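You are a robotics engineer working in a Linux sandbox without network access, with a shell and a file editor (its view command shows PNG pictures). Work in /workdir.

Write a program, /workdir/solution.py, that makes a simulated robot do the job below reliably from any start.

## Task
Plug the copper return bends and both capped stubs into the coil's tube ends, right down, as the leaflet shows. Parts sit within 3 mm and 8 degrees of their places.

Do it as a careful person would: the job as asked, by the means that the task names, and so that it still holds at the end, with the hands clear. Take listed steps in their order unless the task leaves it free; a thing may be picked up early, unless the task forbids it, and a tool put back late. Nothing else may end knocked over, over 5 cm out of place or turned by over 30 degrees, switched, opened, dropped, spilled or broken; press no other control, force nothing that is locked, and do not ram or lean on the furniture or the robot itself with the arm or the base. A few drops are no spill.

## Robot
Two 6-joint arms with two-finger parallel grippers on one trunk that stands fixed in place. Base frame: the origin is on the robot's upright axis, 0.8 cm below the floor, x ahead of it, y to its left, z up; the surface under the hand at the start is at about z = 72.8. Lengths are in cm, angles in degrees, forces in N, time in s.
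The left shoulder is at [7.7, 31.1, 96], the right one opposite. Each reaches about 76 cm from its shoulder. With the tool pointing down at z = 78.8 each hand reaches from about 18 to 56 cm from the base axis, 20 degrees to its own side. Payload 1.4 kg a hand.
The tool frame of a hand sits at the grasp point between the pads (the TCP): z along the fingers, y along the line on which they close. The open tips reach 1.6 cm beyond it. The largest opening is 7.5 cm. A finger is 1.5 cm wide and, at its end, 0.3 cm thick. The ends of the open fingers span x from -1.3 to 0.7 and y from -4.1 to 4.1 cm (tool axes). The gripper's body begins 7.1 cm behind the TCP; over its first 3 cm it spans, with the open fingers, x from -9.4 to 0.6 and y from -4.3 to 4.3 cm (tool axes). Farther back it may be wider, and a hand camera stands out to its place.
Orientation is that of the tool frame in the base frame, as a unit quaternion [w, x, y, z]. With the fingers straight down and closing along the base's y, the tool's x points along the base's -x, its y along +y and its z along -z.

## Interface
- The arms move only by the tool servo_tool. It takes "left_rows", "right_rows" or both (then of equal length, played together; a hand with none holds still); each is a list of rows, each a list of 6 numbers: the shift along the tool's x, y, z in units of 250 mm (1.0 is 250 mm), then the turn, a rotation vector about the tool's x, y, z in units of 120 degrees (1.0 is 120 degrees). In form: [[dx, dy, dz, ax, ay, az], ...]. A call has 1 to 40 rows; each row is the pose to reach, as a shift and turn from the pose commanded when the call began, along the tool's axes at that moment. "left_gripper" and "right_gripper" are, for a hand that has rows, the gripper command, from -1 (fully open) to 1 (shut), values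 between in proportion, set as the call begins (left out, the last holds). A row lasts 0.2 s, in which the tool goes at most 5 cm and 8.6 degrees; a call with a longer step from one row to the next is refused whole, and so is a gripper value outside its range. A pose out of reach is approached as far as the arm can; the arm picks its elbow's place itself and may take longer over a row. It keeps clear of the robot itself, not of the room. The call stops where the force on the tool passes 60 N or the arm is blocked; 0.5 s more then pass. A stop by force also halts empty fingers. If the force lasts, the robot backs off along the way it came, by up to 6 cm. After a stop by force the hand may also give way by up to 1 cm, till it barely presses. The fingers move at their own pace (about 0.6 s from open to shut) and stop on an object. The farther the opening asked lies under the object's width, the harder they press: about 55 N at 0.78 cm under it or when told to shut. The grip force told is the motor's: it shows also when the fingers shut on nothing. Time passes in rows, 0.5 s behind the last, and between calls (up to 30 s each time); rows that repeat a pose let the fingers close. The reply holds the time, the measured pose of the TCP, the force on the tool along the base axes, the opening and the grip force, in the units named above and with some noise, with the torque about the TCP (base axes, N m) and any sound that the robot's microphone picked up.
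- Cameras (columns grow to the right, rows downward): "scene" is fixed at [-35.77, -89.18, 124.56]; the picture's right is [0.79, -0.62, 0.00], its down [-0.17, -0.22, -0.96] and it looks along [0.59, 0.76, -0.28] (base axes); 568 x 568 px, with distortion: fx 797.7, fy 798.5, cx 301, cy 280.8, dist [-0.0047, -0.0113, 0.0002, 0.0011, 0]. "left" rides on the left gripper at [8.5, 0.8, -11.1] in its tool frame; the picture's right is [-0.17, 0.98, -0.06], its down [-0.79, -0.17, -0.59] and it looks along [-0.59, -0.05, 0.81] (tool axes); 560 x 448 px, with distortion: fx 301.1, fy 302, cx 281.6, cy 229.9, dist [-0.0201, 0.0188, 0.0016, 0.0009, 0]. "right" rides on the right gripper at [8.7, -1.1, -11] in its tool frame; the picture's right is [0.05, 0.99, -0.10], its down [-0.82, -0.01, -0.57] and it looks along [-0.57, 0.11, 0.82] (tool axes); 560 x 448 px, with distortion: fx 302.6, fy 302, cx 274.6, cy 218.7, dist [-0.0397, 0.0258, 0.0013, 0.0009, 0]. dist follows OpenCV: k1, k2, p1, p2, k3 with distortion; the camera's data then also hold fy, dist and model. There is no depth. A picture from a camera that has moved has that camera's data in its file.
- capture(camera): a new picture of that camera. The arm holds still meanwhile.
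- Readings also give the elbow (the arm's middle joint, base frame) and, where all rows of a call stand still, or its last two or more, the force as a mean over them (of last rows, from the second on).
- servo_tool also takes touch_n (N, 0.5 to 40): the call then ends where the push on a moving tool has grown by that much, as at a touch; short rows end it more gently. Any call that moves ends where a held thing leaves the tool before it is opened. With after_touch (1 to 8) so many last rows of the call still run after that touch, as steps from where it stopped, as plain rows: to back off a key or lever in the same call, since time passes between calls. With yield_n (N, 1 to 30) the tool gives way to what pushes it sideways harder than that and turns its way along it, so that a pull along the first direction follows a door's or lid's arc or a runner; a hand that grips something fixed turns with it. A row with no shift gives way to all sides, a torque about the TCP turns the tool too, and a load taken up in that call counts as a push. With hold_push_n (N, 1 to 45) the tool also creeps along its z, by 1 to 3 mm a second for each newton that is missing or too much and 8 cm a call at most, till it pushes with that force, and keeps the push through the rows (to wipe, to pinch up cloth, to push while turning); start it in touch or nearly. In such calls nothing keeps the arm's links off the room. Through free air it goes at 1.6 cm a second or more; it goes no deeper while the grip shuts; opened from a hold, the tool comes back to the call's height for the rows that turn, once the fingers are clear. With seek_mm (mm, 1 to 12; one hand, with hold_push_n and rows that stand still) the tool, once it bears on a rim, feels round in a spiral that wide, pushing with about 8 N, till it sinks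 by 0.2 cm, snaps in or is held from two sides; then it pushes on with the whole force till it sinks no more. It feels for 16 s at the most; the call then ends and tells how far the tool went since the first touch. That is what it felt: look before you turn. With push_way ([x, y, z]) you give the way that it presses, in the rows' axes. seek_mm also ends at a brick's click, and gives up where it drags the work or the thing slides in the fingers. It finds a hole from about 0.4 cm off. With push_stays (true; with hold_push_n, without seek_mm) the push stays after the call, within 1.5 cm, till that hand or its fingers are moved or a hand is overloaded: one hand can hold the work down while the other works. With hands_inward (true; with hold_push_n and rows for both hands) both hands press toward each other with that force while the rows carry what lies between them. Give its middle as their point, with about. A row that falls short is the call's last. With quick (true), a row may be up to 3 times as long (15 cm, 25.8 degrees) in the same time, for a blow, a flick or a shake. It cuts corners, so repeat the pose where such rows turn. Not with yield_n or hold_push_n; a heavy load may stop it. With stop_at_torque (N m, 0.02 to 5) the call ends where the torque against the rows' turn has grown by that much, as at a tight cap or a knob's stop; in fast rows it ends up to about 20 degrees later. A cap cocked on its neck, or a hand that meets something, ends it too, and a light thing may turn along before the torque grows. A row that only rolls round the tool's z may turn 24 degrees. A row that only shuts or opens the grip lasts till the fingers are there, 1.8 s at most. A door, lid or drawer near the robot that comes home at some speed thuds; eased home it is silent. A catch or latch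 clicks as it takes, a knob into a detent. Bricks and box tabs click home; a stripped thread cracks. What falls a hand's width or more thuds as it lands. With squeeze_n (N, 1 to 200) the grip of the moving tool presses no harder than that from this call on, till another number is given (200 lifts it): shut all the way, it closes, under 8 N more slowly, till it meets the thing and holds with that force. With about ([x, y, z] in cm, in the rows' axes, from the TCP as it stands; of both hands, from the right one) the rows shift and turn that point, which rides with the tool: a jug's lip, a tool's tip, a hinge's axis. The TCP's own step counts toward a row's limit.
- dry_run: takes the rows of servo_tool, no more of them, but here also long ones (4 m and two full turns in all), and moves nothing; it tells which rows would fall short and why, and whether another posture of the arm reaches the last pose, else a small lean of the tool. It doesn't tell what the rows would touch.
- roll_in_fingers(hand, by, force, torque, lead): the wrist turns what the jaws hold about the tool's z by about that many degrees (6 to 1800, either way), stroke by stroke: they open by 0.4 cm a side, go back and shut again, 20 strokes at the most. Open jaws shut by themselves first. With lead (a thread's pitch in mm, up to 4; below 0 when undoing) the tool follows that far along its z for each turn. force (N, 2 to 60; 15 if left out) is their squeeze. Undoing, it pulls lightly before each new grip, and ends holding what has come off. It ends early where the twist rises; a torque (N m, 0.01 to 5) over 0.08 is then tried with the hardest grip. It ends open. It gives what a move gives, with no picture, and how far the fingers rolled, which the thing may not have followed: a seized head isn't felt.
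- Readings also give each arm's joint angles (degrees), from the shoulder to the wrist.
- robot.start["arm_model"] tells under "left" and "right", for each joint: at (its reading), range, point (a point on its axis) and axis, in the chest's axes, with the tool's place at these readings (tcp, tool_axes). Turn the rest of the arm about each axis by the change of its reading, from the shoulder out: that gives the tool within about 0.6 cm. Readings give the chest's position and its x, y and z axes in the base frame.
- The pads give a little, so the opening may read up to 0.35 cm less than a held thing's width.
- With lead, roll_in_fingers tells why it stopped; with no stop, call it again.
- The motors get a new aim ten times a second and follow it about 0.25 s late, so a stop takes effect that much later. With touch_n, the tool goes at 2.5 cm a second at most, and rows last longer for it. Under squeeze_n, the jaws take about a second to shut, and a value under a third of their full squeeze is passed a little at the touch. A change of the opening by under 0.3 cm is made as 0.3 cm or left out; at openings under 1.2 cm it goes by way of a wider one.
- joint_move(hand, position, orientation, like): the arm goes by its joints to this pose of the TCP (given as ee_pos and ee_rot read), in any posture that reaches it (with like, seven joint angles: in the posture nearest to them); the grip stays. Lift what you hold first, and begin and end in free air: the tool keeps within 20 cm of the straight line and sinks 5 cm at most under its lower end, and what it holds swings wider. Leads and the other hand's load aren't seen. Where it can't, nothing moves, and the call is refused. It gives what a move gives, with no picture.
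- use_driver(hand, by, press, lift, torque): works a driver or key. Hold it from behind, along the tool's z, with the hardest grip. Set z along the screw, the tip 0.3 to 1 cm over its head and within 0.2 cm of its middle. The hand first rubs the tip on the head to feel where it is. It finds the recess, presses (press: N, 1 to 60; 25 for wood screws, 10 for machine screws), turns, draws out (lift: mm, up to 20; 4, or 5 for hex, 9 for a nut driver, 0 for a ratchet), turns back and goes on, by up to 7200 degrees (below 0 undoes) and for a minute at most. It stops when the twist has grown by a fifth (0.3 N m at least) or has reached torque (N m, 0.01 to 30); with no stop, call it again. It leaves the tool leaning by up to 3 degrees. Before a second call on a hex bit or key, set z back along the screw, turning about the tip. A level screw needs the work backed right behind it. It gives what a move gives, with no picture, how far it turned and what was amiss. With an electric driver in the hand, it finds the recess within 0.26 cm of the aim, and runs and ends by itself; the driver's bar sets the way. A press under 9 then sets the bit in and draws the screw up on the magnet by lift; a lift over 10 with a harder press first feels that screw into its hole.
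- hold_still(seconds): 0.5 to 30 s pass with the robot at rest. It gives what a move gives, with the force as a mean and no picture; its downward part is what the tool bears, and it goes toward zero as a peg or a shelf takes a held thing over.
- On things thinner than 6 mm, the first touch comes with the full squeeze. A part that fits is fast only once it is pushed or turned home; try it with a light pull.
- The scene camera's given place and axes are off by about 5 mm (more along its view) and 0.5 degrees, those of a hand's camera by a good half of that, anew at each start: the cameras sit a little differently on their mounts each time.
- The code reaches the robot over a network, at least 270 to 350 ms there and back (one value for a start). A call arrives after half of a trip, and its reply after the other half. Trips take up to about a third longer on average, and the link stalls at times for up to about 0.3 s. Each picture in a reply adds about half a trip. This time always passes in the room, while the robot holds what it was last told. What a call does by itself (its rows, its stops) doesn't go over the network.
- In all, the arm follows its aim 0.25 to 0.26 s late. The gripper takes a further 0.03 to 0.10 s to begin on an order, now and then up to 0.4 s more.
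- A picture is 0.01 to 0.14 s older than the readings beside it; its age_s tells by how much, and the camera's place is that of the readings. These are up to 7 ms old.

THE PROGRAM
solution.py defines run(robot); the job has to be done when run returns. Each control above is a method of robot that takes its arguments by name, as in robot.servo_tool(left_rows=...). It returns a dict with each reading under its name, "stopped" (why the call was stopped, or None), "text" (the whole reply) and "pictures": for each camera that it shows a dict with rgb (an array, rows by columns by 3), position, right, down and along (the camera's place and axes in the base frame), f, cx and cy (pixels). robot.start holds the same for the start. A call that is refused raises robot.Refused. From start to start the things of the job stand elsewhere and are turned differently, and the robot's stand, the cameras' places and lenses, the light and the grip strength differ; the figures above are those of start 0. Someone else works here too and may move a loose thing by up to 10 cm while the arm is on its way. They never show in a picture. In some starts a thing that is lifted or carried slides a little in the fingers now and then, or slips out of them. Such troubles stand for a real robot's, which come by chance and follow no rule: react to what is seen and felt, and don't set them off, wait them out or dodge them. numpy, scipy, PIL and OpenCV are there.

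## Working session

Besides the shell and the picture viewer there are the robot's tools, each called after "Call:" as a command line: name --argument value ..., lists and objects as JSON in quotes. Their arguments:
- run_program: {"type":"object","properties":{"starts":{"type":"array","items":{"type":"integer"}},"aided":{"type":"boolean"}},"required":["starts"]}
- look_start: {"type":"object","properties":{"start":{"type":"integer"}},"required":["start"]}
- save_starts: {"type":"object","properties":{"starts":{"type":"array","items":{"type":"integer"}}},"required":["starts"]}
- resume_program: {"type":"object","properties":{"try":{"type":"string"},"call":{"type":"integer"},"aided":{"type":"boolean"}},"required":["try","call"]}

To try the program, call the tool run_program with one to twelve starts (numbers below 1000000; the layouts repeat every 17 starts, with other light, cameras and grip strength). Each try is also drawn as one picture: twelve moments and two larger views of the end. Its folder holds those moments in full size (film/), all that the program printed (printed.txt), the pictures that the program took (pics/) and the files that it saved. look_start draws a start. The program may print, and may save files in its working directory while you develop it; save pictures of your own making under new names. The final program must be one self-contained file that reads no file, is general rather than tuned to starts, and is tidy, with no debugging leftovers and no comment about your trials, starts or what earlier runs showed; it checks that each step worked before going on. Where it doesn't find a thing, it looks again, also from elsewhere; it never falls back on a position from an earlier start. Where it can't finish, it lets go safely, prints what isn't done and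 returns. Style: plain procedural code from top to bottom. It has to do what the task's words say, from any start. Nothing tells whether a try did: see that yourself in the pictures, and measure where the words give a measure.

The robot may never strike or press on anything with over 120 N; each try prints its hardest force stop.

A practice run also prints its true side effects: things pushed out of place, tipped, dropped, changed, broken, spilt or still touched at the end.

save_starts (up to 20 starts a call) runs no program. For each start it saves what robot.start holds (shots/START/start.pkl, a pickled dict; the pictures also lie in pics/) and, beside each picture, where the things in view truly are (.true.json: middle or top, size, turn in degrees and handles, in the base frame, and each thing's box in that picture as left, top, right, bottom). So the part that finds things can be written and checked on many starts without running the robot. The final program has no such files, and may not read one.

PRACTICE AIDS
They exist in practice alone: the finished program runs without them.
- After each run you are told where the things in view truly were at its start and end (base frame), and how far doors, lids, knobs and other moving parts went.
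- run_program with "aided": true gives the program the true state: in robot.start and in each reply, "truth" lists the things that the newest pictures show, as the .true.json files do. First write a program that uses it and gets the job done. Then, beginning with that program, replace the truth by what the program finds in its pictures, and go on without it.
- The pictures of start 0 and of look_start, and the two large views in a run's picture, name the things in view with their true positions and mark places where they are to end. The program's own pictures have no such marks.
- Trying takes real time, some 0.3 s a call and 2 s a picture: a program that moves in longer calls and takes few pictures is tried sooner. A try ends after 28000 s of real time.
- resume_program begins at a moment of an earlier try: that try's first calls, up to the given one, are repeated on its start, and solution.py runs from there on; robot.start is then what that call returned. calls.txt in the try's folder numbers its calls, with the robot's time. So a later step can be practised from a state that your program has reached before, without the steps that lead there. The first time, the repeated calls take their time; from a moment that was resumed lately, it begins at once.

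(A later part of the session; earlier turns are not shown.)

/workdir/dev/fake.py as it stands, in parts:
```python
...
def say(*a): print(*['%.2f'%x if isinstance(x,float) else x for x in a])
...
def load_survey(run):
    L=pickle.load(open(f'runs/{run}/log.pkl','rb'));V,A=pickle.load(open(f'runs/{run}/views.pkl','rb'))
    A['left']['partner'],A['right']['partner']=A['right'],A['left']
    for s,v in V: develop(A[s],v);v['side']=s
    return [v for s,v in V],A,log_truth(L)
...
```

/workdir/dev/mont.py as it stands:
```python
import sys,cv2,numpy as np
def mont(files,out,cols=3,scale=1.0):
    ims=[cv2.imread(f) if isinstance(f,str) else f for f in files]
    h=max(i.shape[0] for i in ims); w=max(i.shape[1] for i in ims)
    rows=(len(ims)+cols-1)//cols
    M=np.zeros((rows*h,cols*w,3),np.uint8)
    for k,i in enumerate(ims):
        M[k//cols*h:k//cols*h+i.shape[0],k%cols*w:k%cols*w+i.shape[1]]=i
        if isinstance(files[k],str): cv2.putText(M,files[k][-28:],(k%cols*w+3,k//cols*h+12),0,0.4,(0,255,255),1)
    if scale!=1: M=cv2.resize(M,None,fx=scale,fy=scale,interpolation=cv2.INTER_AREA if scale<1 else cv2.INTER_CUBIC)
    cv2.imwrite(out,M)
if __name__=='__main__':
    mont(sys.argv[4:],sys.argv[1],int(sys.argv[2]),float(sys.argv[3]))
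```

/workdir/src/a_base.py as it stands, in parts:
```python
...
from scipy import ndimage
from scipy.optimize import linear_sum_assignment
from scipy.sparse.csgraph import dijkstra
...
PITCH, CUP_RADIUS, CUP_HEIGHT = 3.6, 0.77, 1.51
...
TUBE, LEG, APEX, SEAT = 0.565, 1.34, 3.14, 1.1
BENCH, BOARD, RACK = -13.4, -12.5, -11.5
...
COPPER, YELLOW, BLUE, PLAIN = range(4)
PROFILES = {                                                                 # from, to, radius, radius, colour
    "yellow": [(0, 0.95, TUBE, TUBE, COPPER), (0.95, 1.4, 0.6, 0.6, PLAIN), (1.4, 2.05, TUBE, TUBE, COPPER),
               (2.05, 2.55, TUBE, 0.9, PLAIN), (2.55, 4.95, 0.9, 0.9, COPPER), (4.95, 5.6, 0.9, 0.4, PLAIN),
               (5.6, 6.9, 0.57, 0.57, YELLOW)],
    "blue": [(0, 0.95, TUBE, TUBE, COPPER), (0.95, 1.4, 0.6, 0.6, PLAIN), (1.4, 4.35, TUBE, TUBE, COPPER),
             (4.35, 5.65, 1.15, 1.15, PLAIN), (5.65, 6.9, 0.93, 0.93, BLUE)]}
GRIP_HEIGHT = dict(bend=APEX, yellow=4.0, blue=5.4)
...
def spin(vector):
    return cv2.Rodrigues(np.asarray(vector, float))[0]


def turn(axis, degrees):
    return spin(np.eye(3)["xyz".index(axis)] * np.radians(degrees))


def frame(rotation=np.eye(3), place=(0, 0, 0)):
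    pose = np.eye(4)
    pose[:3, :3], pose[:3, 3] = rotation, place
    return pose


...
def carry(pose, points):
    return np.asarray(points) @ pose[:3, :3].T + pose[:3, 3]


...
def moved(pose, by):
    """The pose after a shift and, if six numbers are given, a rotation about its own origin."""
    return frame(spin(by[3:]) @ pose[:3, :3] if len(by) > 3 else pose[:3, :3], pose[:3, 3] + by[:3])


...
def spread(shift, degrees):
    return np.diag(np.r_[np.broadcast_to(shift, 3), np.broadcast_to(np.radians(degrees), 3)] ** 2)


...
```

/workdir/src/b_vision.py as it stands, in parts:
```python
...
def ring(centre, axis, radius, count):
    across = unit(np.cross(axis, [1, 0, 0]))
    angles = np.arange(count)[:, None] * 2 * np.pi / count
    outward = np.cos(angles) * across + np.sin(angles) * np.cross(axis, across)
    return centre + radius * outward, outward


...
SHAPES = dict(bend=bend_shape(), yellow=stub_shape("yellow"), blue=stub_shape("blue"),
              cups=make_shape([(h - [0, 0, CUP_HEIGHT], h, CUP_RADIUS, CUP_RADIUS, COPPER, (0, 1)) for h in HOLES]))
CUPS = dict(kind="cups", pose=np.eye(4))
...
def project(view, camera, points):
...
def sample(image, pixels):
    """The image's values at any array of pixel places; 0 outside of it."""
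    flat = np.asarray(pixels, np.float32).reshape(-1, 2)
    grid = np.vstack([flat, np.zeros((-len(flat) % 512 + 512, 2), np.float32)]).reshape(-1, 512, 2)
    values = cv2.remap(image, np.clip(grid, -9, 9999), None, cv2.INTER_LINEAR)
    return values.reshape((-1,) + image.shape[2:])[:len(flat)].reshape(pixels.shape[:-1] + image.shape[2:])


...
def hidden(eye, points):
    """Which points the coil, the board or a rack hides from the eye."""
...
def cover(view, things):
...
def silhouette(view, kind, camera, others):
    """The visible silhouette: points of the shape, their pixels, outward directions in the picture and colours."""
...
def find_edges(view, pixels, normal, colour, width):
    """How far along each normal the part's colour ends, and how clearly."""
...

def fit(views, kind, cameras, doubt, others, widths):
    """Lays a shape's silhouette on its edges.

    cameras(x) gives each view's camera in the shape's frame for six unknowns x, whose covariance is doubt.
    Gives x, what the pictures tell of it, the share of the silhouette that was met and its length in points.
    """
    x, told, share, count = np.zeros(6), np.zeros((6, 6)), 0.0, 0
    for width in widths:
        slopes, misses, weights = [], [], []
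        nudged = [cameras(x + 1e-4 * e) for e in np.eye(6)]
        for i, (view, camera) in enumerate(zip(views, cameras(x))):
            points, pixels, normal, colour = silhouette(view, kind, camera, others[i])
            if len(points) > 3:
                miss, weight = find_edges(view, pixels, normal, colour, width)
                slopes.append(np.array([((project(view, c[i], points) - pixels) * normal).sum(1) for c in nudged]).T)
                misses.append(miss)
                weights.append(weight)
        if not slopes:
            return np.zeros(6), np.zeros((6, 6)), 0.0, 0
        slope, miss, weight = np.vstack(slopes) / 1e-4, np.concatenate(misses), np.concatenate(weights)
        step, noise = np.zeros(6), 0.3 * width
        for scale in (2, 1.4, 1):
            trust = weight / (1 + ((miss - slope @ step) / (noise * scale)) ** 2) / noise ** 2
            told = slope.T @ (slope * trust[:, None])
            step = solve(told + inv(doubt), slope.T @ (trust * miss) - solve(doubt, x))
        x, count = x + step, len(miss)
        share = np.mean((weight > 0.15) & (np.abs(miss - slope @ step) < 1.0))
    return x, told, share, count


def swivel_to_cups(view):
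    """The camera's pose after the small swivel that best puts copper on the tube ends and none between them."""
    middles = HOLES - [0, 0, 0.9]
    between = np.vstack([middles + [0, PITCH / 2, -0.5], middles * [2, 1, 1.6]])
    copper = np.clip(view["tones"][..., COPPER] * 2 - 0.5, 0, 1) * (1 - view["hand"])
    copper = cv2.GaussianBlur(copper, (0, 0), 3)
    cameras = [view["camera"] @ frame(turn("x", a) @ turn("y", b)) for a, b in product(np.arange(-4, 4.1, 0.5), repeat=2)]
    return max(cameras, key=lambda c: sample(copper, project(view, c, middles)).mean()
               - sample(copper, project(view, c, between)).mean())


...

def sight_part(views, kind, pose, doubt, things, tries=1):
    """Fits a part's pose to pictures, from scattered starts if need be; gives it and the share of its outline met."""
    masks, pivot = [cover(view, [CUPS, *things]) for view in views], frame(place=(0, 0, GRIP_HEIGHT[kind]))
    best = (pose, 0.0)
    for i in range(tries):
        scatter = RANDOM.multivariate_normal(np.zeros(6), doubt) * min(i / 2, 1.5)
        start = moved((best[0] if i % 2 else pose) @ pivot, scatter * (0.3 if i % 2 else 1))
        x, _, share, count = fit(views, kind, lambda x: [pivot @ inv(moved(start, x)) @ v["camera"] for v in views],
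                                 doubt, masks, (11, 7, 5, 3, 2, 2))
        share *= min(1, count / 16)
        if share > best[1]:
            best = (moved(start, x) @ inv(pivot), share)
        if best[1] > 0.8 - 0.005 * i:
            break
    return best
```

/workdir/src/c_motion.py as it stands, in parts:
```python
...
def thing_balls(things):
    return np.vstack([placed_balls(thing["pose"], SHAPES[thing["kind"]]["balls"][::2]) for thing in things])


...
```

View /workdir/v/a.png

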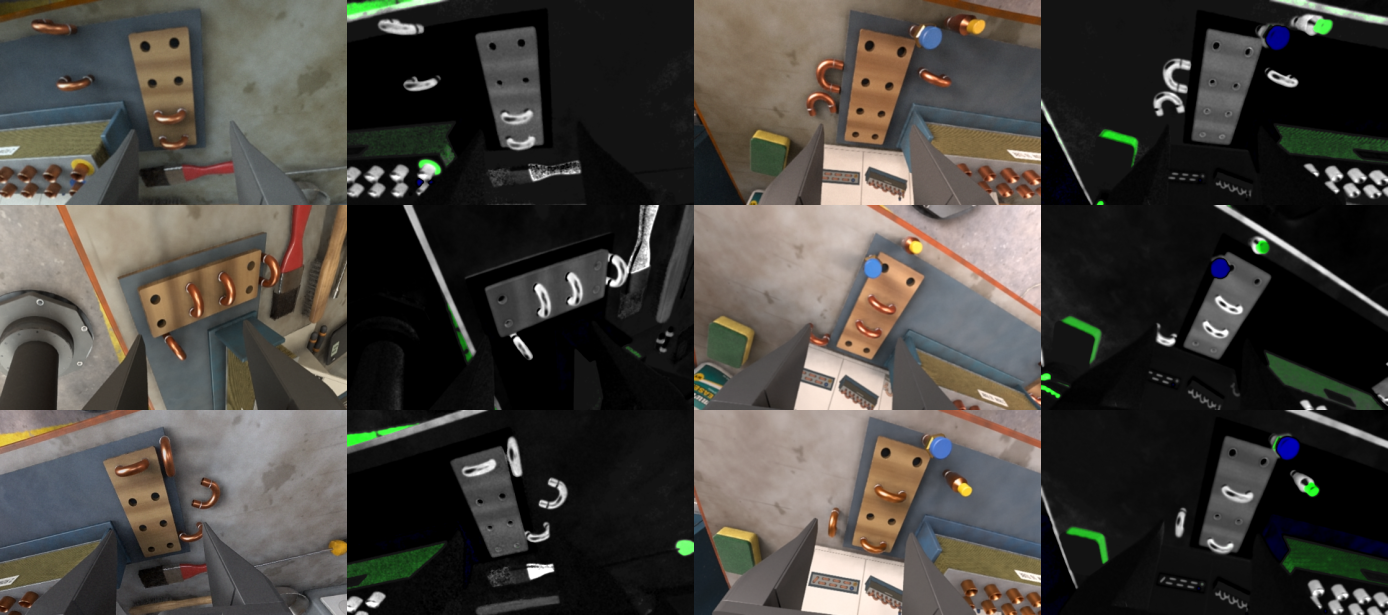

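```bash
cd /workdir && cat > src/e_parts.py <<'E'


# ---------------------------------------------------------------- finding the loose parts

def evidence(views, points):
    """How coppery, yellow and blue each point looks in the pictures that show it."""
    total, shown = np.zeros(points.shape), np.full(points.shape[:-1], 0.3)
    for view in views:
        tones = np.clip((view["tones"] - np.float32([0.6, 0.45, 0.15])) * 2.5, 0, 1)
        tones = cv2.GaussianBlur(cv2.morphologyEx(tones, cv2.MORPH_CLOSE, np.ones((7, 7), np.uint8)), (0, 0), 2)
        pixels = project(view, view["camera"], points)
        visible = sample(1 - view["hand"], pixels) > 0.5
        visible[visible] = ~hidden(view["camera"][:3, 3], points[visible])
        total[visible] += sample(tones, pixels[visible])
        shown += visible
    return total / shown[..., None]


def probes(kind):
    """Points in and round a part, each with a colour and with how much that colour there speaks for the part."""
    if kind == "bend":
        arc = np.array([(0, np.cos(a), np.sin(a)) for a in np.radians([90, -15, 20, 55, 125, 160, 195])])
        inside = arc * PITCH / 2 + [0, 0, LEG]
        around = np.vstack([inside + 1.4 * arc, inside[::2] + [1.4, 0, 0], inside[::2] - [1.4, 0, 0], [(0, 0, 1)] * 3])
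        return np.array([(*p, COPPER, 1 / 7) for p in inside] + [(*p, COPPER, -1 / 16) for p in around])
    cap = PROFILES[kind][-1][4]
    return np.array([(0, 0, 6.3, cap, 0.7)] + [(0, 0, z, COPPER, 0.15) for z in (1.8, 2.8, 3.8)] +
                    [(*p, colour, -1 / 12) for z, colour in ((6.3, cap), (3, COPPER))
                     for p in ring(np.array([0, 0, z]), [0, 0, 1], 1.9, 6)[0]])


def rest_turns(kind):
    """The ways in which a part may stand or lie."""
    leans = ((0, 0), (14, 0), (0, 90), (0, 72), (0, 108), (15, 90), (-15, 90)) if kind == "bend" else ((0, 85),)
    return [np.eye(3)] + [turn("z", yaw) @ turn("x", x) @ turn("y", y) for yaw in range(0, 360, 15) for x, y in leans]


def settled(kind, pose):
    """A measured pose set straight, if it is very nearly standing or lying flat on the bench or the board."""
    for axis, height in ((2, 0), (0, 0.6))[:1 + (kind == "bend")]:
        up = pose[:3, axis] * np.sign(pose[2, axis])
        for level in (BENCH, BOARD):
            straight, middle = spin(np.cross(up, [0, 0, 1])) @ pose[:3, :3], [0, 0, GRIP_HEIGHT[kind] - 0.6]
            place = carry(pose, middle) - straight @ middle
            if up[2] > np.cos(np.radians(6)) and abs(place[2] - level - height) < 0.4:
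                return frame(straight, [*place[:2], level + height])
    return pose


def confirm(views, kind, pose, things):
    """Fits a supposed part to all pictures; gives its pose and how well its outline is met in each by itself."""
    masks = [cover(view, [CUPS, *things]) for view in views]
    views = [v for v, mask in zip(views, masks) if len(silhouette(v, kind, inv(pose) @ v["camera"], mask)[0]) >= 16]
    if len(views) < 2:
        return pose, 0.0
    pose = sight_part(views, kind, pose, spread(0.3, 6), things)[0]
    shares = [sight_part([view], kind, pose, spread(0.15, 1), things)[1] for view in views]
    return settled(kind, pose), np.mean(sorted(shares)[len(shares) // 3:])


def find_parts(views, low, high, known):
    """The parts that the pictures show within a box, besides the known ones."""
    cell, found, guesses = 0.4, [], []
    grid = np.stack(np.meshgrid(*map(np.arange, low, high, [cell] * 3), indexing="ij"), -1)
    colours = evidence(views, grid)
    padded = np.pad(colours, [(18, 18)] * 3 + [(0, 0)])
    for kind in GRIP_HEIGHT:
        probe = probes(kind)
        cells = np.argwhere(colours[..., int(probe[0, 3])] > 0.45)
        for rotation in rest_turns(kind):
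            steps = np.int32(np.round((probe[:, :3] - probe[0, :3]) @ rotation.T / cell)) + 18
            scores = probe[:, 4] @ padded[(*(cells[:, None] + steps).T, np.int32(probe[:, 3:4]))]
            guesses += [(scores[i], kind, frame(rotation, grid[tuple(cells[i])] - rotation @ probe[0, :3]))
                        for i in np.flatnonzero(scores > 0.36)]
    guesses.sort(key=lambda guess: -guess[0])
    tried = np.full((1, 3), 99.0)
    taken = thing_balls([CUPS] + known)[:, :3]
    for score, kind, pose in guesses:
        core = carry(pose, SHAPES[kind]["balls"][::3, :3])
        if len(tried) < 40 and cdist(core, taken).min() > 0.75 and cdist([core.mean(0)], tried).min() > 0.6:
            tried = np.vstack([tried, core.mean(0)])
            pose, share = confirm(views, kind, pose, known + found)
            say("guess", kind, score, carry(pose, [0, 0, 1.85]), share)
            if share > 0.62:
                found.append(dict(kind=kind, pose=pose, score=score, share=share))
                taken = thing_balls([CUPS] + known + found)[:, :3]
    return found
E
cat > dev/t24.py <<'E'
import sys,time;sys.path.insert(0,'dev')
import fake
from fake import *
for run in sys.argv[1:]:
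    V,A,T=load_survey(run);G=[];fake.say=lambda *a:G.append(a);t0=time.time()
    F=find_parts(V,(-24,-42,-13.2),(9,42,-5),[]);say('==',run,len(F),len(T),'fits',len(G),'t',time.time()-t0,'rejected',np.array(sorted([g[-1] for g in G if g[-1]<=.62])[::-1][:4]))
    E=[]
    for f in F:
        m=carry(f['pose'],[0,0,1.85 if f['kind']=='bend' else 3.45]);t=min(T,key=lambda t:norm(t['mid']-m));e=m-t['mid'];tl=np.degrees(np.arccos(min(1,f['pose'][2,2])));t['hit']=norm(e)<1 or t.get('hit')
        y=f['pose'][:3,1];dy=(np.degrees(np.arctan2(-y[0],y[1]))-t['yaw']+90)%180-90 if f['kind']=='bend' else 0;E.append(np.r_[e,f['score'],f['share']])
        if norm(e)>.4 or abs(tl-t['tilt'])>3 or abs(dy)>5 or f['share']<.75 or f['score']<.45 or f['kind']!=t['kind']: say('  ',f['kind'],t['mid'],'err',e,'tilt',tl,t['tilt'],'dyaw',float(dy),f['score'],f['share'])
    say('   rms',np.sqrt(np.mean(np.square(E),0)))
    for t in T:
        if not t.get('hit'): say('   MISSED',t['kind'],t['mid'],t['tilt'],[g[2:] for g in G if norm(g[3]-t['mid'])<2][:3])
E
R=$(ls runs/01[23]_*/views.pkl | cut -d/ -f2); echo $R | xargs -n 8 -P2 sh -c 'OMP_NUM_THREADS=1 python3 dev/t24.py "$@" > /tmp/o_$1.txt 2>&1' _; cat /tmp/o_*.txt | sed 's/  */ /g; s/\b0\././g'; rm /tmp/o_*
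```

```text
== 012_start0 7 9 fits 39 t 4.43 rejected [.61 .6 .59 .57]
 bend [ 2.42 -23.01 -10.72] err [-.03 .08 .05] tilt 8.72 0 dyaw -.52 .68 .82
 bend [ -2.31 -23.09 -10.72] err [-.05 .19 .08] tilt 14.43 0 dyaw -.32 .67 .88
 bend [ -2.43 23.11 -10.72] err [ 1.31 -.06 -.99] tilt 129.23 0 dyaw 1.86 .65 .81
 rms [.5 .21 .38 .75 .85]
 MISSED bend [-11.91 23.06 -10.72] 0 []
 MISSED bend [ -5.07 28.14 -10.72] 0 []
 MISSED bend [ -2.43 23.11 -10.72] 0 [(np.float64(.6741819209780503), array([ -2.73, 22.95, -10.36]), np.float64(.32292272703231606)), (np.float64(.6542366164688975), array([ -1.13, 23.05, -11.71]), np.float64(.8051051051051051))]
 MISSED bend [-10.13 -30.91 -11.52] 0 []
 MISSED bend [ 2.3 23.19 -10.72] 0 [(np.float64(.7626822714481699), array([ 3.59, 23.11, -11.53]), np.float64(.5987933634992458)), (np.float64(.7572511515440505), array([ 3.56, 23.13, -11.48]), np.float64(.5702439024390245)), (np.float64(.687123668333037), array([ 3.62, 23.08, -11.57]), np.float64(.6126817042606516))]
== 012_start10 4 9 fits 39 t 4.75 rejected [.6 .58 .53 .44]
 bend [ -2.09 -31.42 -12.83] err [-.15 -.29 .03] tilt 90.00 91 dyaw -2.34 .69 .71
 bend [ -6.73 -30.36 -12.83] err [-.25 -.26 -.01] tilt 99.59 91 dyaw -.69 .68 .66
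 rms [.19 .2 .03 .74 .81]
 MISSED bend [-15.73 10.38 -11.11] 14 []
 MISSED bend [ -8.71 10.54 -10.73] 0 []
 MISSED bend [ -2.62 23.12 -10.73] 0 []
 MISSED bend [ -9.47 -15.25 -10.73] 0 [(np.float64(.6301476968662044), array([ -9.49, -15.52, -10.57]), np.float64(.5843146851763961))]
 MISSED bend [ 2.09 23.14 -10.73] 0 [(np.float64(.6966556597711074), array([ 2.64, 23.15, -11.04]), np.float64(.4424242424242424)), (np.float64(.6769915585430943), array([ 2.97, 23.19, -10.92]), np.float64(.5292267850536441)), (np.float64(.6030424862945645), array([ 3.18, 22.77, -11.32]), np.float64(.6025))]
== 012_start11 4 9 fits 39 t 5.98 rejected [.62 .6 .6 .59]
 yellow [-12.32 -15.97 -9.03] err [ .02 .02 -.02] tilt .00 0 dyaw .00 .86 .73
 bend [ -6.97 23.12 -10.66] err [-.3 -.17 .23] tilt 9.97 0 dyaw 1.19 .64 .79
 rms [.18 .13 .12 .73 .78]
 MISSED bend [ -7.83 8.35 -10.66] 0 []
 MISSED bend [ -2.23 23.04 -10.66] 0 [(np.float64(.6973825107143141), array([ -1.09, 23.08, -11.62]), np.float64(.6018688725490197)), (np.float64(.6412235323898426), array([ -1.21, 23.01, -11.52]), np.float64(.5807243249103714)), (np.float64(.588505284992314), array([ -2.08, 22.81, -11.03]), np.float64(.4402389253486464))]
 MISSED bend [ 2.41 23.04 -10.66] 0 [(np.float64(.7003757734144633), array([ 3.29, 23.39, -11.48]), np.float64(.5933278453225261)), (np.float64(.6796614382778325), array([ 3.25, 23.37, -11.44]), np.float64(.5982786107332033)), (np.float64(.6126716433296681), array([ 3.21, 23.28, -11.46]), np.float64(.5748881748881749))]
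 MISSED bend [ -5.79 -18.38 -10.66] 0 [(np.float64(.6223877746842473), array([ -5.62, -18.56, -10.7 ]), np.float64(.5495654812190969)), (np.float64(.5719474261434778), array([ -5.8 , -18.46, -10.65]), np.float64(.5915948963317385))]
 MISSED bend [ -3.44 -30.68 -12.77] 91 [(np.float64(.6483877196104753), array([ -2.81, -30.34, -12.45]), np.float64(.4880089717046239))]
== 012_start12 1 9 fits 39 t 4.71 rejected [.41 .38 .38 .38]
 rms [.07 .14 .07 .83 .78]
 MISSED bend [-12.46 16.93 -10.65] 0 []
 MISSED bend [ -6.86 23.15 -10.65] 0 []
 MISSED bend [ -2.21 23.08 -10.65] 0 []
 MISSED bend [ 2.54 23.02 -10.65] 0 []
 MISSED bend [ -7.2 -22.95 -10.65] 0 []
 MISSED bend [ -5.02 -30.02 -11.05] 13 []
 MISSED bend [ 3.6 -30.21 -12.43] 99 []
 MISSED blue [-14.69 -30.3 -9.86] 0 []
== 012_start13 3 9 fits 39 t 5.10 rejected [.56 .44 .43 .42]
 rms [.08 .14 .01 .79 .85]
 MISSED bend [-11.64 12.11 -10.73] 0 []
 MISSED bend [ -2.39 23.03 -10.73] 0 [(np.float64(.7014122552733407), array([ -2.46, 23.18, -10.85]), np.float64(.32134862492005345))]
 MISSED bend [ 1.36 27.7 -10.73] 0 []
 MISSED bend [ -7.15 -23.01 -10.73] 0 []
 MISSED bend [ -.63 -27.36 -10.73] 0 []
 MISSED bend [ 2.3 -23.04 -10.73] 0 []
== 012_start2 4 9 fits 39 t 5.13 rejected [.61 .4 .35 .34]
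 bend [ 2.32 23.06 -10.78] err [ 1.08 -.06 -.78] tilt 127.77 0 dyaw .31 .65 .65
 rms [.55 .18 .39 .73 .81]
 MISSED bend [-11.85 22.99 -10.78] 0 []
 MISSED bend [ -7.09 22.98 -10.78] 0 []
 MISSED bend [ -2.43 23.07 -10.78] 0 []
 MISSED bend [ 2.32 23.06 -10.78] 0 [(np.float64(.6545368007879931), array([ 3.41, 23. , -11.56]), np.float64(.6450163398692811))]
 MISSED bend [ -9.32 -27.91 -10.78] 0 []
 MISSED bend [-10.79 -33.14 -11.59] 0 [(np.float64(.6285920475315384), array([ -9.64, -34.21, -11.41]), np.float64(.22249212775528568))]
 MISSED bend [ 2.33 -23.06 -10.78] 0 [(np.float64(.6307041580648612), array([ 3.71, -22.91, -11.91]), np.float64(.6069330199764982))]
== 012_start3 9 9 fits 39 t 6.05 rejected [.62 .6 .58 .57]
 bend [ -7.05 23.02 -10.69] err [-.08 -.05 -.13] tilt 13.18 0 dyaw 1.58 .71 .75
 bend [ 2.3 -23.12 -10.69] err [ .68 .37 -.71] tilt 131.62 0 dyaw 4.43 .69 .64
 bend [ -2.31 23.02 -10.69] err [-.21 -.24 .02] tilt 13.10 0 dyaw 3.91 .68 .71
 bend [ -2.43 -23.11 -10.69] err [-.17 .24 .17] tilt 16.15 0 dyaw -1.47 .67 .67
 bend [ 3.86 28.29 -11.08] err [-.14 -.14 .18] tilt 12.13 14 dyaw 1.88 .67 .71
 bend [ -7.89 -31.02 -12.85] err [-.08 .06 .16] tilt 83.74 91 dyaw .23 .63 .66
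 rms [.26 .19 .26 .71 .76]
 MISSED bend [-12.74 17.61 -10.69] 0 [(np.float64(.6246935950906625), array([-13.17, 17.49, -10.31]), np.float64(.6176656005763836))]
 MISSED bend [ 2.3 -23.12 -10.69] 0 [(np.float64(.6902251024297259), array([ 2.99, -22.74, -11.4 ]), np.float64(.6447368421052632))]
== 012_start4 9 9 fits 39 t 5.25 rejected [.49 .47 .47 .46]
 bend [ -7.08 23.03 -10.7 ] err [ .01 .1 -.04] tilt 13.03 0 dyaw 1.28 .70 .72
 bend [ -2.3 -23.06 -10.7 ] err [ 1.14 -.13 -1.2 ] tilt 130.32 0 dyaw -1.00 .69 .80
 bend [ -2.34 23.05 -10.7 ] err [ 1.16 .04 -1.09] tilt 129.36 0 dyaw .02 .69 .63
 bend [ -6.93 -23.07 -10.7 ] err [-.14 .01 -.09] tilt 14.24 0 dyaw -2.90 .65 .77
 bend [-10.78 16.76 -10.7 ] err [ .03 -.05 .05] tilt .00 0 dyaw -.27 .61 .70
 rms [.55 .12 .54 .72 .8 ]
 MISSED bend [ -2.34 23.05 -10.7 ] 0 [(np.float64(.7312827853779079), array([ -2.78, 22.92, -10.23]), np.float64(.34649493243243246)), (np.float64(.6864745861855746), array([ -1.18, 23.09, -11.78]), np.float64(.634469696969697))]
 MISSED bend [ -2.3 -23.06 -10.7 ] 0 [(np.float64(.6892084578767381), array([ -1.16, -23.18, -11.9 ]), np.float64(.7978627873563218)), (np.float64(.5806780610179713), array([ -2.99, -22.96, -10.18]), np.float64(.3106379042986122))]
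 MISSED bend [ 3.44 -30.54 -11.55] 0 []
== 012_start6 1 9 fits 39 t 4.86 rejected [.38 .36 .35 .35]
 rms [.34 .19 .06 .97 .83]
 MISSED bend [-11.89 22.9 -10.7 ] 0 []
 MISSED bend [-11.84 27.85 -10.7 ] 0 []
 MISSED bend [ -4.86 32.74 -12.78] 91 []
 MISSED bend [ .37 29.39 -11.07] 14 []
 MISSED bend [ -6.81 -23.11 -10.7 ] 0 []
 MISSED bend [ -2.16 -23.09 -10.7 ] 0 []
 MISSED bend [ 2.59 -23.05 -10.7 ] 0 []
 MISSED blue [-12.96 -27.83 -8.99] 0 []
== 012_start8 3 9 fits 39 t 4.55 rejected [.58 .58 .49 .44]
 bend [ 2.3 23.09 -10.72] err [-.12 -.14 .23] tilt 8.54 0 dyaw 2.24 .67 .73
 rms [.2 .13 .14 .8 .84]
 MISSED bend [-10.87 10.36 -10.72] 0 []
 MISSED bend [ -7.03 23.1 -10.72] 0 []
 MISSED bend [-14.01 29.95 -11.52] 0 []
 MISSED bend [ -7.02 -23.03 -10.72] 0 []
 MISSED bend [ -2.3 -23.09 -10.72] 0 []
 MISSED bend [ 3.28 -30.02 -11.02] 13 []
== 012_start9 2 9 fits 39 t 5.13 rejected [.39 .39 .39 .39]
 bend [ 2.37 23. -10.62] err [ 1.42 .11 -1.37] tilt 127.43 0 dyaw .57 .75 .65
 rms [1.01 .11 .97 .81 .78]
 MISSED bend [-13.97 10.41 -10.62] 0 []
 MISSED bend [ -7.01 23.01 -10.62] 0 []
 MISSED bend [ -2.32 23.01 -10.62] 0 []
 MISSED bend [ 2.37 23. -10.62] 0 [(np.float64(.754826442151314), array([ 3.79, 23.11, -11.98]), np.float64(.6501462438423645))]
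 MISSED bend [ -7.05 -23.09 -10.62] 0 []
 MISSED bend [ -1.12 -29.26 -12.21] 78 []
 MISSED bend [ 2.33 -23.11 -10.62] 0 []
 MISSED blue [-13.82 -29.89 -9.82] 0 []
== 013_start1 7 9 fits 39 t 5.19 rejected [.58 .58 .57 .48]
 blue [-14.64 -26.82 -9.06] err [-.4 .33 .01] tilt .00 0 dyaw .00 .78 .79
 bend [ 2.2 23.02 -10.72] err [ 1.33 .06 -.9 ] tilt 128.81 0 dyaw 2.24 .68 .66
 bend [ -2.49 22.98 -10.72] err [ 1.19 -.11 -.86] tilt 129.20 0 dyaw -.92 .63 .66
 bend [ -2.19 -23.11 -10.72] err [-.51 .3 .34] tilt 10.23 0 dyaw .36 .61 .66
 bend [ -5.07 -29.47 -11.6 ] err [-.38 .24 .05] tilt .00 0 dyaw -1.42 .61 .81
 bend [ 2.01 -30.15 -11.6 ] err [-.6 .19 .05] tilt .00 0 dyaw .27 .55 .87
 rms [.77 .23 .49 .68 .76]
 MISSED bend [ -8.29 1.18 -10.72] 0 []
 MISSED bend [-11.03 10.95 -10.72] 0 []
 MISSED bend [ -2.49 22.98 -10.72] 0 [(np.float64(.6320889948227271), array([ -1.29, 22.88, -11.58]), np.float64(.6553144069412662))]
 MISSED bend [ 2.2 23.02 -10.72] 0 [(np.float64(.7805098662472948), array([ 3.13, 23. , -11.2 ]), np.float64(.5694552277432712)), (np.float64(.7354036645542767), array([ 3.28, 23.08, -11.37]), np.float64(.5833333333333334)), (np.float64(.6821894894187146), array([ 3.53, 23.08, -11.62]), np.float64(.6596662186379928))]
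== 013_start15 1 9 fits 39 t 5.10 rejected [.43 .38 .37 .37]
 rms [.23 .1 .04 .74 .85]
 MISSED bend [-12.96 10.12 -10.66] 0 []
 MISSED bend [ -7.03 23.05 -10.66] 0 []
 MISSED bend [ -2.34 23.04 -10.66] 0 []
 MISSED bend [ 2.35 23.03 -10.66] 0 []
 MISSED bend [ -7.03 -23.02 -10.66] 0 []
 MISSED bend [ -2.12 -28.08 -10.66] 0 []
 MISSED bend [ 2.34 -23.04 -10.66] 0 []
 MISSED blue [-13.12 -29.92 -9.88] 0 []
== 013_start16 4 9 fits 39 t 6.45 rejected [.56 .47 .47 .45]
 rms [.09 .1 .03 .76 .9 ]
 MISSED bend [-13.47 10.19 -10.65] 0 []
 MISSED bend [ -6.99 23.07 -10.65] 0 []
 MISSED bend [ -2.33 23.06 -10.65] 0 []
 MISSED bend [ 2.44 23.07 -10.65] 0 []
 MISSED bend [ -7.1 -23.06 -10.65] 0 []
 MISSED bend [ .71 -30.38 -11.54] 0 []
 MISSED bend [ 2.33 -23.06 -10.65] 0 [(np.float64(.6865446703582386), array([ 3.61, -23.16, -11.56]), np.float64(.5572649572649572)), (np.float64(.6581197224245162), array([ 2.78, -22.97, -10.81]), np.float64(.3486590038314176))]
== 013_start5 2 9 fits 39 t 5.36 rejected [.53 .39 .38 .36]
 blue [-13.82 -27.77 -8.96] err [-.39 -.02 -.09] tilt .00 0 dyaw .00 .74 .82
 rms [.36 .02 .09 .83 .83]
 MISSED bend [-13.13 14.89 -10.65] 0 []
 MISSED bend [ -9.28 14.32 -10.65] 0 []
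 MISSED bend [ -2.48 23.02 -10.65] 0 []
 MISSED bend [ 2.21 23.1 -10.65] 0 [(np.float64(.7364730412182587), array([ 3.57, 23.22, -11.13]), np.float64(.5338776287696554))]
 MISSED bend [ -6.14 -30.7 -11.45] 0 []
 MISSED bend [ -2.11 -23.1 -10.65] 0 []
 MISSED bend [ 3.24 -30.66 -11.45] 0 []
```

```bash
cd /workdir && python3 - <<'E'
s=open('src/b_vision.py').read()
old=s[s.index("def fit(views"):s.index("def swivel_to_cups")]
new='''def fit(views, kind, cameras, doubt, others, widths, slack=0.01):
    """Lays a shape's silhouette on its edges; each picture may be off by some slack in pixels.

    cameras(x) gives each view's camera in the shape's frame for six unknowns x, whose covariance is doubt.
    Gives x, what the pictures tell of it, the share of the silhouette that was met and its length in points.
    """
    firm = block_diag(inv(doubt), np.eye(2 * len(views)) / slack ** 2)
    x, shifts = np.zeros(len(firm)), np.eye(2 * len(views)).reshape(len(views), 2, -1)
    for width in widths:
        rows, nudged = [np.zeros((0, len(x) + 2))], [cameras(x[:6] + 1e-4 * e) for e in np.eye(6)]
        for i, (view, camera) in enumerate(zip(views, cameras(x[:6]))):
            points, pixels, normal, colour = silhouette(view, kind, camera, others[i])
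            if len(points) > 3:
                slope = np.array([((project(view, c[i], points) - pixels) * normal).sum(1) / 1e-4 for c in nudged]).T
                miss, weight = find_edges(view, pixels + shifts[i] @ x[6:], normal, colour, width)
                rows.append(np.c_[miss, weight, slope, normal @ shifts[i]])
        rows = np.vstack(rows)
        miss, weight, slope, step, noise = rows[:, 0], rows[:, 1], rows[:, 2:], np.zeros_like(x), 0.3 * width
        for scale in (2, 1.4, 1):
            trust = weight / (1 + ((miss - slope @ step) / (noise * scale)) ** 2) / noise ** 2
            told = slope.T @ (slope * trust[:, None])
            step = solve(told + firm, slope.T @ (trust * miss) - firm @ x)
        x = x + step
    met = (weight > 0.15) & (np.abs(miss - slope @ step) < 1.0)
    return x[:6], told[:6, :6], met.sum() / max(len(met), 16), len(met)


'''
s=s.replace(old,new)
s=s.replace("def sight_part(views, kind, pose, doubt, things, tries=1):","def sight_part(views, kind, pose, doubt, things, tries=1, slack=0.3):")
s=s.replace('''        x, _, share, count = fit(views, kind, lambda x: [pivot @ inv(moved(start, x)) @ v["camera"] for v in views],
                                 doubt, masks, (11, 7, 5, 3, 2, 2))
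        share *= min(1, count / 16)
''','''        x, _, share, _ = fit(views, kind, lambda x: [pivot @ inv(moved(start, x)) @ view["camera"] for view in views],
                             doubt, masks, (11, 7, 5, 3, 2, 2), slack)
''')
open('src/b_vision.py','w').write(s)
s=open('src/a_base.py').read()
s=s.replace("from scipy.optimize","from scipy.linalg import block_diag\nfrom scipy.optimize");open('src/a_base.py','w').write(s)
E
cat > src/e_parts.py <<'E'


# ---------------------------------------------------------------- finding the loose parts

def evidence(views, points):
    """How coppery, yellow and blue each point looks in the pictures that show it; long stripes do not count."""
    total, shown = np.zeros(points.shape), np.full(points.shape[:-1], 0.5)
    for view in views:
        tones, blind = np.clip((view["tones"] - np.float32([0.6, 0.45, 0.15])) * 2.5, 0, 1), view["hand"].copy()
        tones = cv2.morphologyEx(tones, cv2.MORPH_CLOSE, np.ones((6, 6), np.uint8))
        stripes = cv2.HoughLinesP(np.uint8(tones.max(2) > 0.5), 1, 0.01, 100, minLineLength=120, maxLineGap=1)
        if stripes is not None:
            cv2.polylines(blind, stripes.reshape(-1, 2, 2), False, 1, 7)
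        pixels = project(view, view["camera"], points)
        visible = sample(1 - blind, pixels) > 0.5
        visible[visible] = ~hidden(view["camera"][:3, 3], points[visible])
        total[visible] += sample(cv2.GaussianBlur(tones, (0, 0), 2), pixels[visible])
        shown += visible
    return total / shown[..., None]


def probes(kind):
    """Points in and round a part, each with a colour and with how much that colour there speaks for the part."""
    if kind == "bend":
        return np.array([(0, PITCH / 2 * np.cos(a), LEG + PITCH / 2 * np.sin(a), COPPER, 1 / 7)
                         for a in np.radians([90, 0, 30, 60, 120, 150, 180])])
    cap = PROFILES[kind][-1][4]
    return np.array([(0, 0, 6.3, cap, 0.7)] + [(0, 0, z, COPPER, 0.15) for z in (1.8, 2.8, 3.8)] +
                    [(*p, cap, -0.1) for p in ring(np.array([0, 0, 6.3]), [0, 0, 1], 1.9, 6)[0]])


def rests(kind):
    """The ways in which a part may stand or lie on the level 0."""
    leans = ((0, 0), (14, 0), (0, 90), (0, 76), (0, 104), (12, 90), (-12, 90)) if kind == "bend" else ((0, 85),)
    turns = [np.eye(3)] + [turn("z", yaw) @ turn("x", x) @ turn("y", y) for yaw in range(0, 360, 12) for x, y in leans]
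    return [frame(rotation, (0, 0, -(SHAPES[kind]["hulls"] @ rotation[2]).min())) for rotation in turns]


def settled(kind, pose):
    """A measured pose set straight, if it is very nearly standing or lying flat on the bench or the board."""
    for axis, height in ((2, 0), (0, 0.6))[:1 + (kind == "bend")]:
        up = pose[:3, axis] * np.sign(pose[2, axis])
        for level in (BENCH, BOARD):
            straight, middle = spin(np.cross(up, [0, 0, 1])) @ pose[:3, :3], [0, 0, GRIP_HEIGHT[kind] - 0.6]
            place = carry(pose, middle) - straight @ middle
            if up[2] > np.cos(np.radians(6)) and abs(place[2] - level - height) < 0.4:
                return frame(straight, [*place[:2], level + height])
    return pose


def confirm(views, kind, pose, things):
    """Fits a supposed part to the pictures that show it; gives its pose and how well its outline is met."""
    masks = [cover(view, [CUPS, *things]) for view in views]
    views = [v for v, mask in zip(views, masks) if len(silhouette(v, kind, inv(pose) @ v["camera"], mask)[0]) >= 16]
    if len(views) < 2:
        return pose, 0.0
    pose, share = sight_part(views, kind, pose, spread((0.3, 0.3, 0.15), (2, 2, 5)), things, slack=2.5)
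    return settled(kind, pose), share


def find_parts(views, low, high, known):
    """The parts that the pictures show within a rectangle, besides the known ones."""
    cell, found, guesses = 0.3, [], []
    grid = np.stack(np.meshgrid(*map(np.arange, (*low, BENCH), (*high, RACK + 7), [cell] * 3), indexing="ij"), -1)
    colours = evidence(views, grid)
    padded = np.pad(colours, [(18, 18), (18, 18), (0, 0), (0, 0)])
    for kind in GRIP_HEIGHT:
        probe = probes(kind)
        for rest, level in product(rests(kind), (BENCH, BOARD, RACK)):
            pose = moved(rest, np.r_[-carry(rest, probe[0, :3])[:2], level])
            steps, colour = np.int32(np.round((carry(pose, probe[:, :3]) - [0, 0, BENCH]) / cell)), np.int32(probe[:, 3])
            i, j = np.nonzero(colours[:, :, steps[0, 2], colour[0]] > 0.4)
            scores = padded[i[:, None] + steps[:, 0] + 18, j[:, None] + steps[:, 1] + 18, steps[:, 2], colour] @ probe[:, 4]
            guesses += [(scores[k], kind, moved(pose, grid[i[k], j[k], 0] * [1, 1, 0])) for k in np.flatnonzero(scores > 0.5)]
    guesses.sort(key=lambda guess: (guess[1] == "bend", -guess[0]))
    tried = np.full((1, 3), 99.0)
    taken = thing_balls([CUPS] + known)[:, :3]
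    for score, kind, pose in guesses:
        core = carry(pose, SHAPES[kind]["balls"][::3, :3])
        if len(tried) < 60 and cdist(core, taken).min() > 0.75 and cdist([core.mean(0)], tried).min() > 0.6:
            tried = np.vstack([tried, core.mean(0)])
            pose, share = confirm(views, kind, pose, known + found)
            say("guess", kind, score, carry(pose, [0, 0, 1.85]), share)
            if share > 0.62:
                found.append(dict(kind=kind, pose=pose, score=score, share=share))
                taken = thing_balls([CUPS] + known + found)[:, :3]
    return found
E
cat > dev/t24.py <<'E'
import sys,time;sys.path.insert(0,'dev')
import fake
from fake import *
for run in sys.argv[1:]:
    V,A,T=load_survey(run);G=[];fake.say=lambda *a:G.append(a);t0=time.time()
    F=find_parts(V,(-24,-42),(9,42),[]);E=[];O=[]
    for f in F:
        m=carry(f['pose'],[0,0,1.85 if f['kind']=='bend' else 3.45]);t=min(T,key=lambda t:norm(t['mid']-m));e=m-t['mid'];tl=np.degrees(np.arccos(min(1,f['pose'][2,2])));t['hit']=norm(e)<2 or t.get('hit')
        y=f['pose'][:3,1];dy=(np.degrees(np.arctan2(-y[0],y[1]))-t['yaw']+90)%180-90 if f['kind']=='bend' else 0;E.append(np.r_[e,f.get('score',1),f.get('share',1)])
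        if norm(e)>.6 or abs(tl-t['tilt'])>5 or abs(dy)>5 or f['kind']!=t['kind']: O.append(('  ',f['kind'],t['mid'].round(),'err',e.round(1),'tilt',int(tl),t['tilt'],'dyaw',int(dy),E[-1][3:]))
    say('==',run[9:],len(F),'fits',len(G),'t',int(time.time()-t0),'rej',np.array(sorted([g[-1] for g in G if g[-1]<=.62])[::-1][:2]),'min',np.min(E,0)[3:])
    for t in T:
        if not t.get('hit'): O.append(('   MISSED',t['kind'],t['mid'].round(),t['tilt'],np.array([(g[2],g[4]) for g in G if norm(g[3]-t['mid'])<2][:2]).ravel()))
    for o in O[:3]: say(*o)
E
cat > dev/p24.sh <<'E'
R=$(ls runs/01[234]_*/views.pkl | cut -d/ -f2); echo $R | xargs -n 8 -P2 sh -c 'OMP_NUM_THREADS=1 python3 dev/t24.py "$@" > /tmp/o_$1.txt 2>&1' _; cat /tmp/o_*.txt | sed 's/  */ /g; s/\b0\././g'; rm /tmp/o_*
E
sh dev/p24.sh
```

```text
== 0 7 fits 59 t 7 rej [.37 .27] min [.51 .72]
 yellow [-12. -21. -9.] err [ .3 -.8 -. ] tilt 0 0 dyaw 0 [.51 .89]
 bend [ 2. 23. -11.] err [ . -.4 .4] tilt 21 0 dyaw -3 [.79 .72]
 MISSED bend [-12. 23. -11.] 0 []
== 10 2 fits 59 t 6 rej [.39 .36] min [.7 .78]
 MISSED bend [-16. 10. -11.] 14 [.71 .22 .68 .13]
 MISSED bend [ -9. 11. -11.] 0 []
 MISSED bend [ -3. 23. -11.] 0 []
== 11 4 fits 59 t 6 rej [.31 .28] min [.58 .66]
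 MISSED bend [ -8. 8. -11.] 0 []
 MISSED bend [ -7. 23. -11.] 0 []
 MISSED bend [ -2. 23. -11.] 0 []
== 12 8 fits 59 t 6 rej [.59 .33] min [.52 .7 ]
 MISSED bend [ -5. -30. -11.] 13 []
 MISSED bend [ 4. -30. -12.] 99 []
== 13 5 fits 59 t 6 rej [.57 .57] min [.51 .78]
 MISSED bend [-12. 12. -11.] 0 []
 MISSED bend [ -6. 35. -13.] 91 []
 MISSED bend [ 1. 28. -11.] 0 [.71 .57 .69 .57]
== 2 4 fits 59 t 5 rej [.34 .28] min [.58 .69]
 MISSED bend [-12. 23. -11.] 0 []
 MISSED bend [ -7. 23. -11.] 0 []
 MISSED bend [ -2. 23. -11.] 0 []
== 3 9 fits 59 t 7 rej [.61 .59] min [.51 .63]
 bend [ -7. 23. -11.] err [-.2 -.5 .6] tilt 16 0 dyaw -1 [.85 .63]
 MISSED bend [ 4. 28. -11.] 14 [.77 .59 .74 .57]
 MISSED bend [ -8. -31. -13.] 91 [.73 .37]
== 4 12 fits 59 t 7 rej [.6 .58] min [.53 .63]
 bend [ 5. 23. -11.] err [-.5 -.1 .9] tilt 1 0 dyaw 0 [.74 .66]
 MISSED bend [-11. 17. -11.] 0 [.76 .58]
 MISSED bend [ 3. -31. -12.] 0 []
== 6 4 fits 59 t 5 rej [.55 .32] min [.53 .68]
 blue [-13. -28. -9.] err [-.3 .5 -.1] tilt 0 0 dyaw 0 [.65 .68]
 yellow [-12. -21. -9.] err [-.1 -. -1. ] tilt 0 0 dyaw 0 [.55 .79]
 MISSED bend [-12. 23. -11.] 0 []
== 8 8 fits 59 t 6 rej [.54 .52] min [.51 .63]
 yellow [-16. -18. -10.] err [-. -.4 .9] tilt 0 0 dyaw 0 [.68 .72]
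 bend [ 2. 23. -11.] err [-. -.6 .4] tilt 20 0 dyaw -7 [.82 .63]
 MISSED bend [-11. 10. -11.] 0 []
== 9 4 fits 59 t 5 rej [.32 .32] min [.56 .8 ]
 MISSED bend [-14. 10. -11.] 0 []
 MISSED bend [ -7. 23. -11.] 0 []
 MISSED bend [ -2. 23. -11.] 0 []
== 1 13 fits 52 t 6 rej [.6 .59] min [.51 .63]
 blue [-15. -27. -9.] err [-.5 .5 . ] tilt 0 0 dyaw 0 [.65 .71]
 bend [ 2. -30. -12.] err [-.6 .3 . ] tilt 0 0 dyaw 0 [.68 .86]
 bend [ -2. 23. -11.] err [-.1 .2 .4] tilt 13 0 dyaw 0 [.67 .63]
== 15 5 fits 59 t 5 rej [.31 .29] min [.59 .68]
 blue [-13. -30. -10.] err [-.2 .9 .8] tilt 0 0 dyaw 0 [.59 .76]
 bend [ -7. -23. -11.] err [-.2 -.4 .7] tilt 18 0 dyaw -1 [.71 .68]
 MISSED bend [-13. 10. -11.] 0 []
== 16 4 fits 59 t 6 rej [.35 .31] min [.61 .74]
 MISSED bend [-13. 10. -11.] 0 []
 MISSED bend [ -7. 23. -11.] 0 []
 MISSED bend [ -2. 23. -11.] 0 []
== 5 3 fits 59 t 6 rej [.37 .36] min [.53 .76]
 MISSED bend [-13. 15. -11.] 0 []
 MISSED bend [ -9. 14. -11.] 0 []
 MISSED bend [ -2. 23. -11.] 0 []
```

```bash
cd /workdir && cat > dev/t25.py <<'E'
import sys,time;sys.path.insert(0,'dev')
import fake
from fake import *
ims=[]
for run in sys.argv[1:]:
    V,A,T=load_survey(run)
    grid=np.stack(np.meshgrid(*map(np.arange,(-24,-42,BENCH),(9,42,-4.5),[.3]*3),indexing='ij'),-1)
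    c=evidence(V,grid);im=np.uint8(255*np.dstack([c[:,:,2,0],c[:,:,13,0],c[:,:,13,0]]));ims.append(cv2.resize(im[::-1,::-1],None,fx=2,fy=2))
mont(ims,'v/a.png',2)
E
OMP_NUM_THREADS=1 python3 dev/t25.py 012_start10 012_start9 013_start1 012_start4
```

```text
(no output)
```

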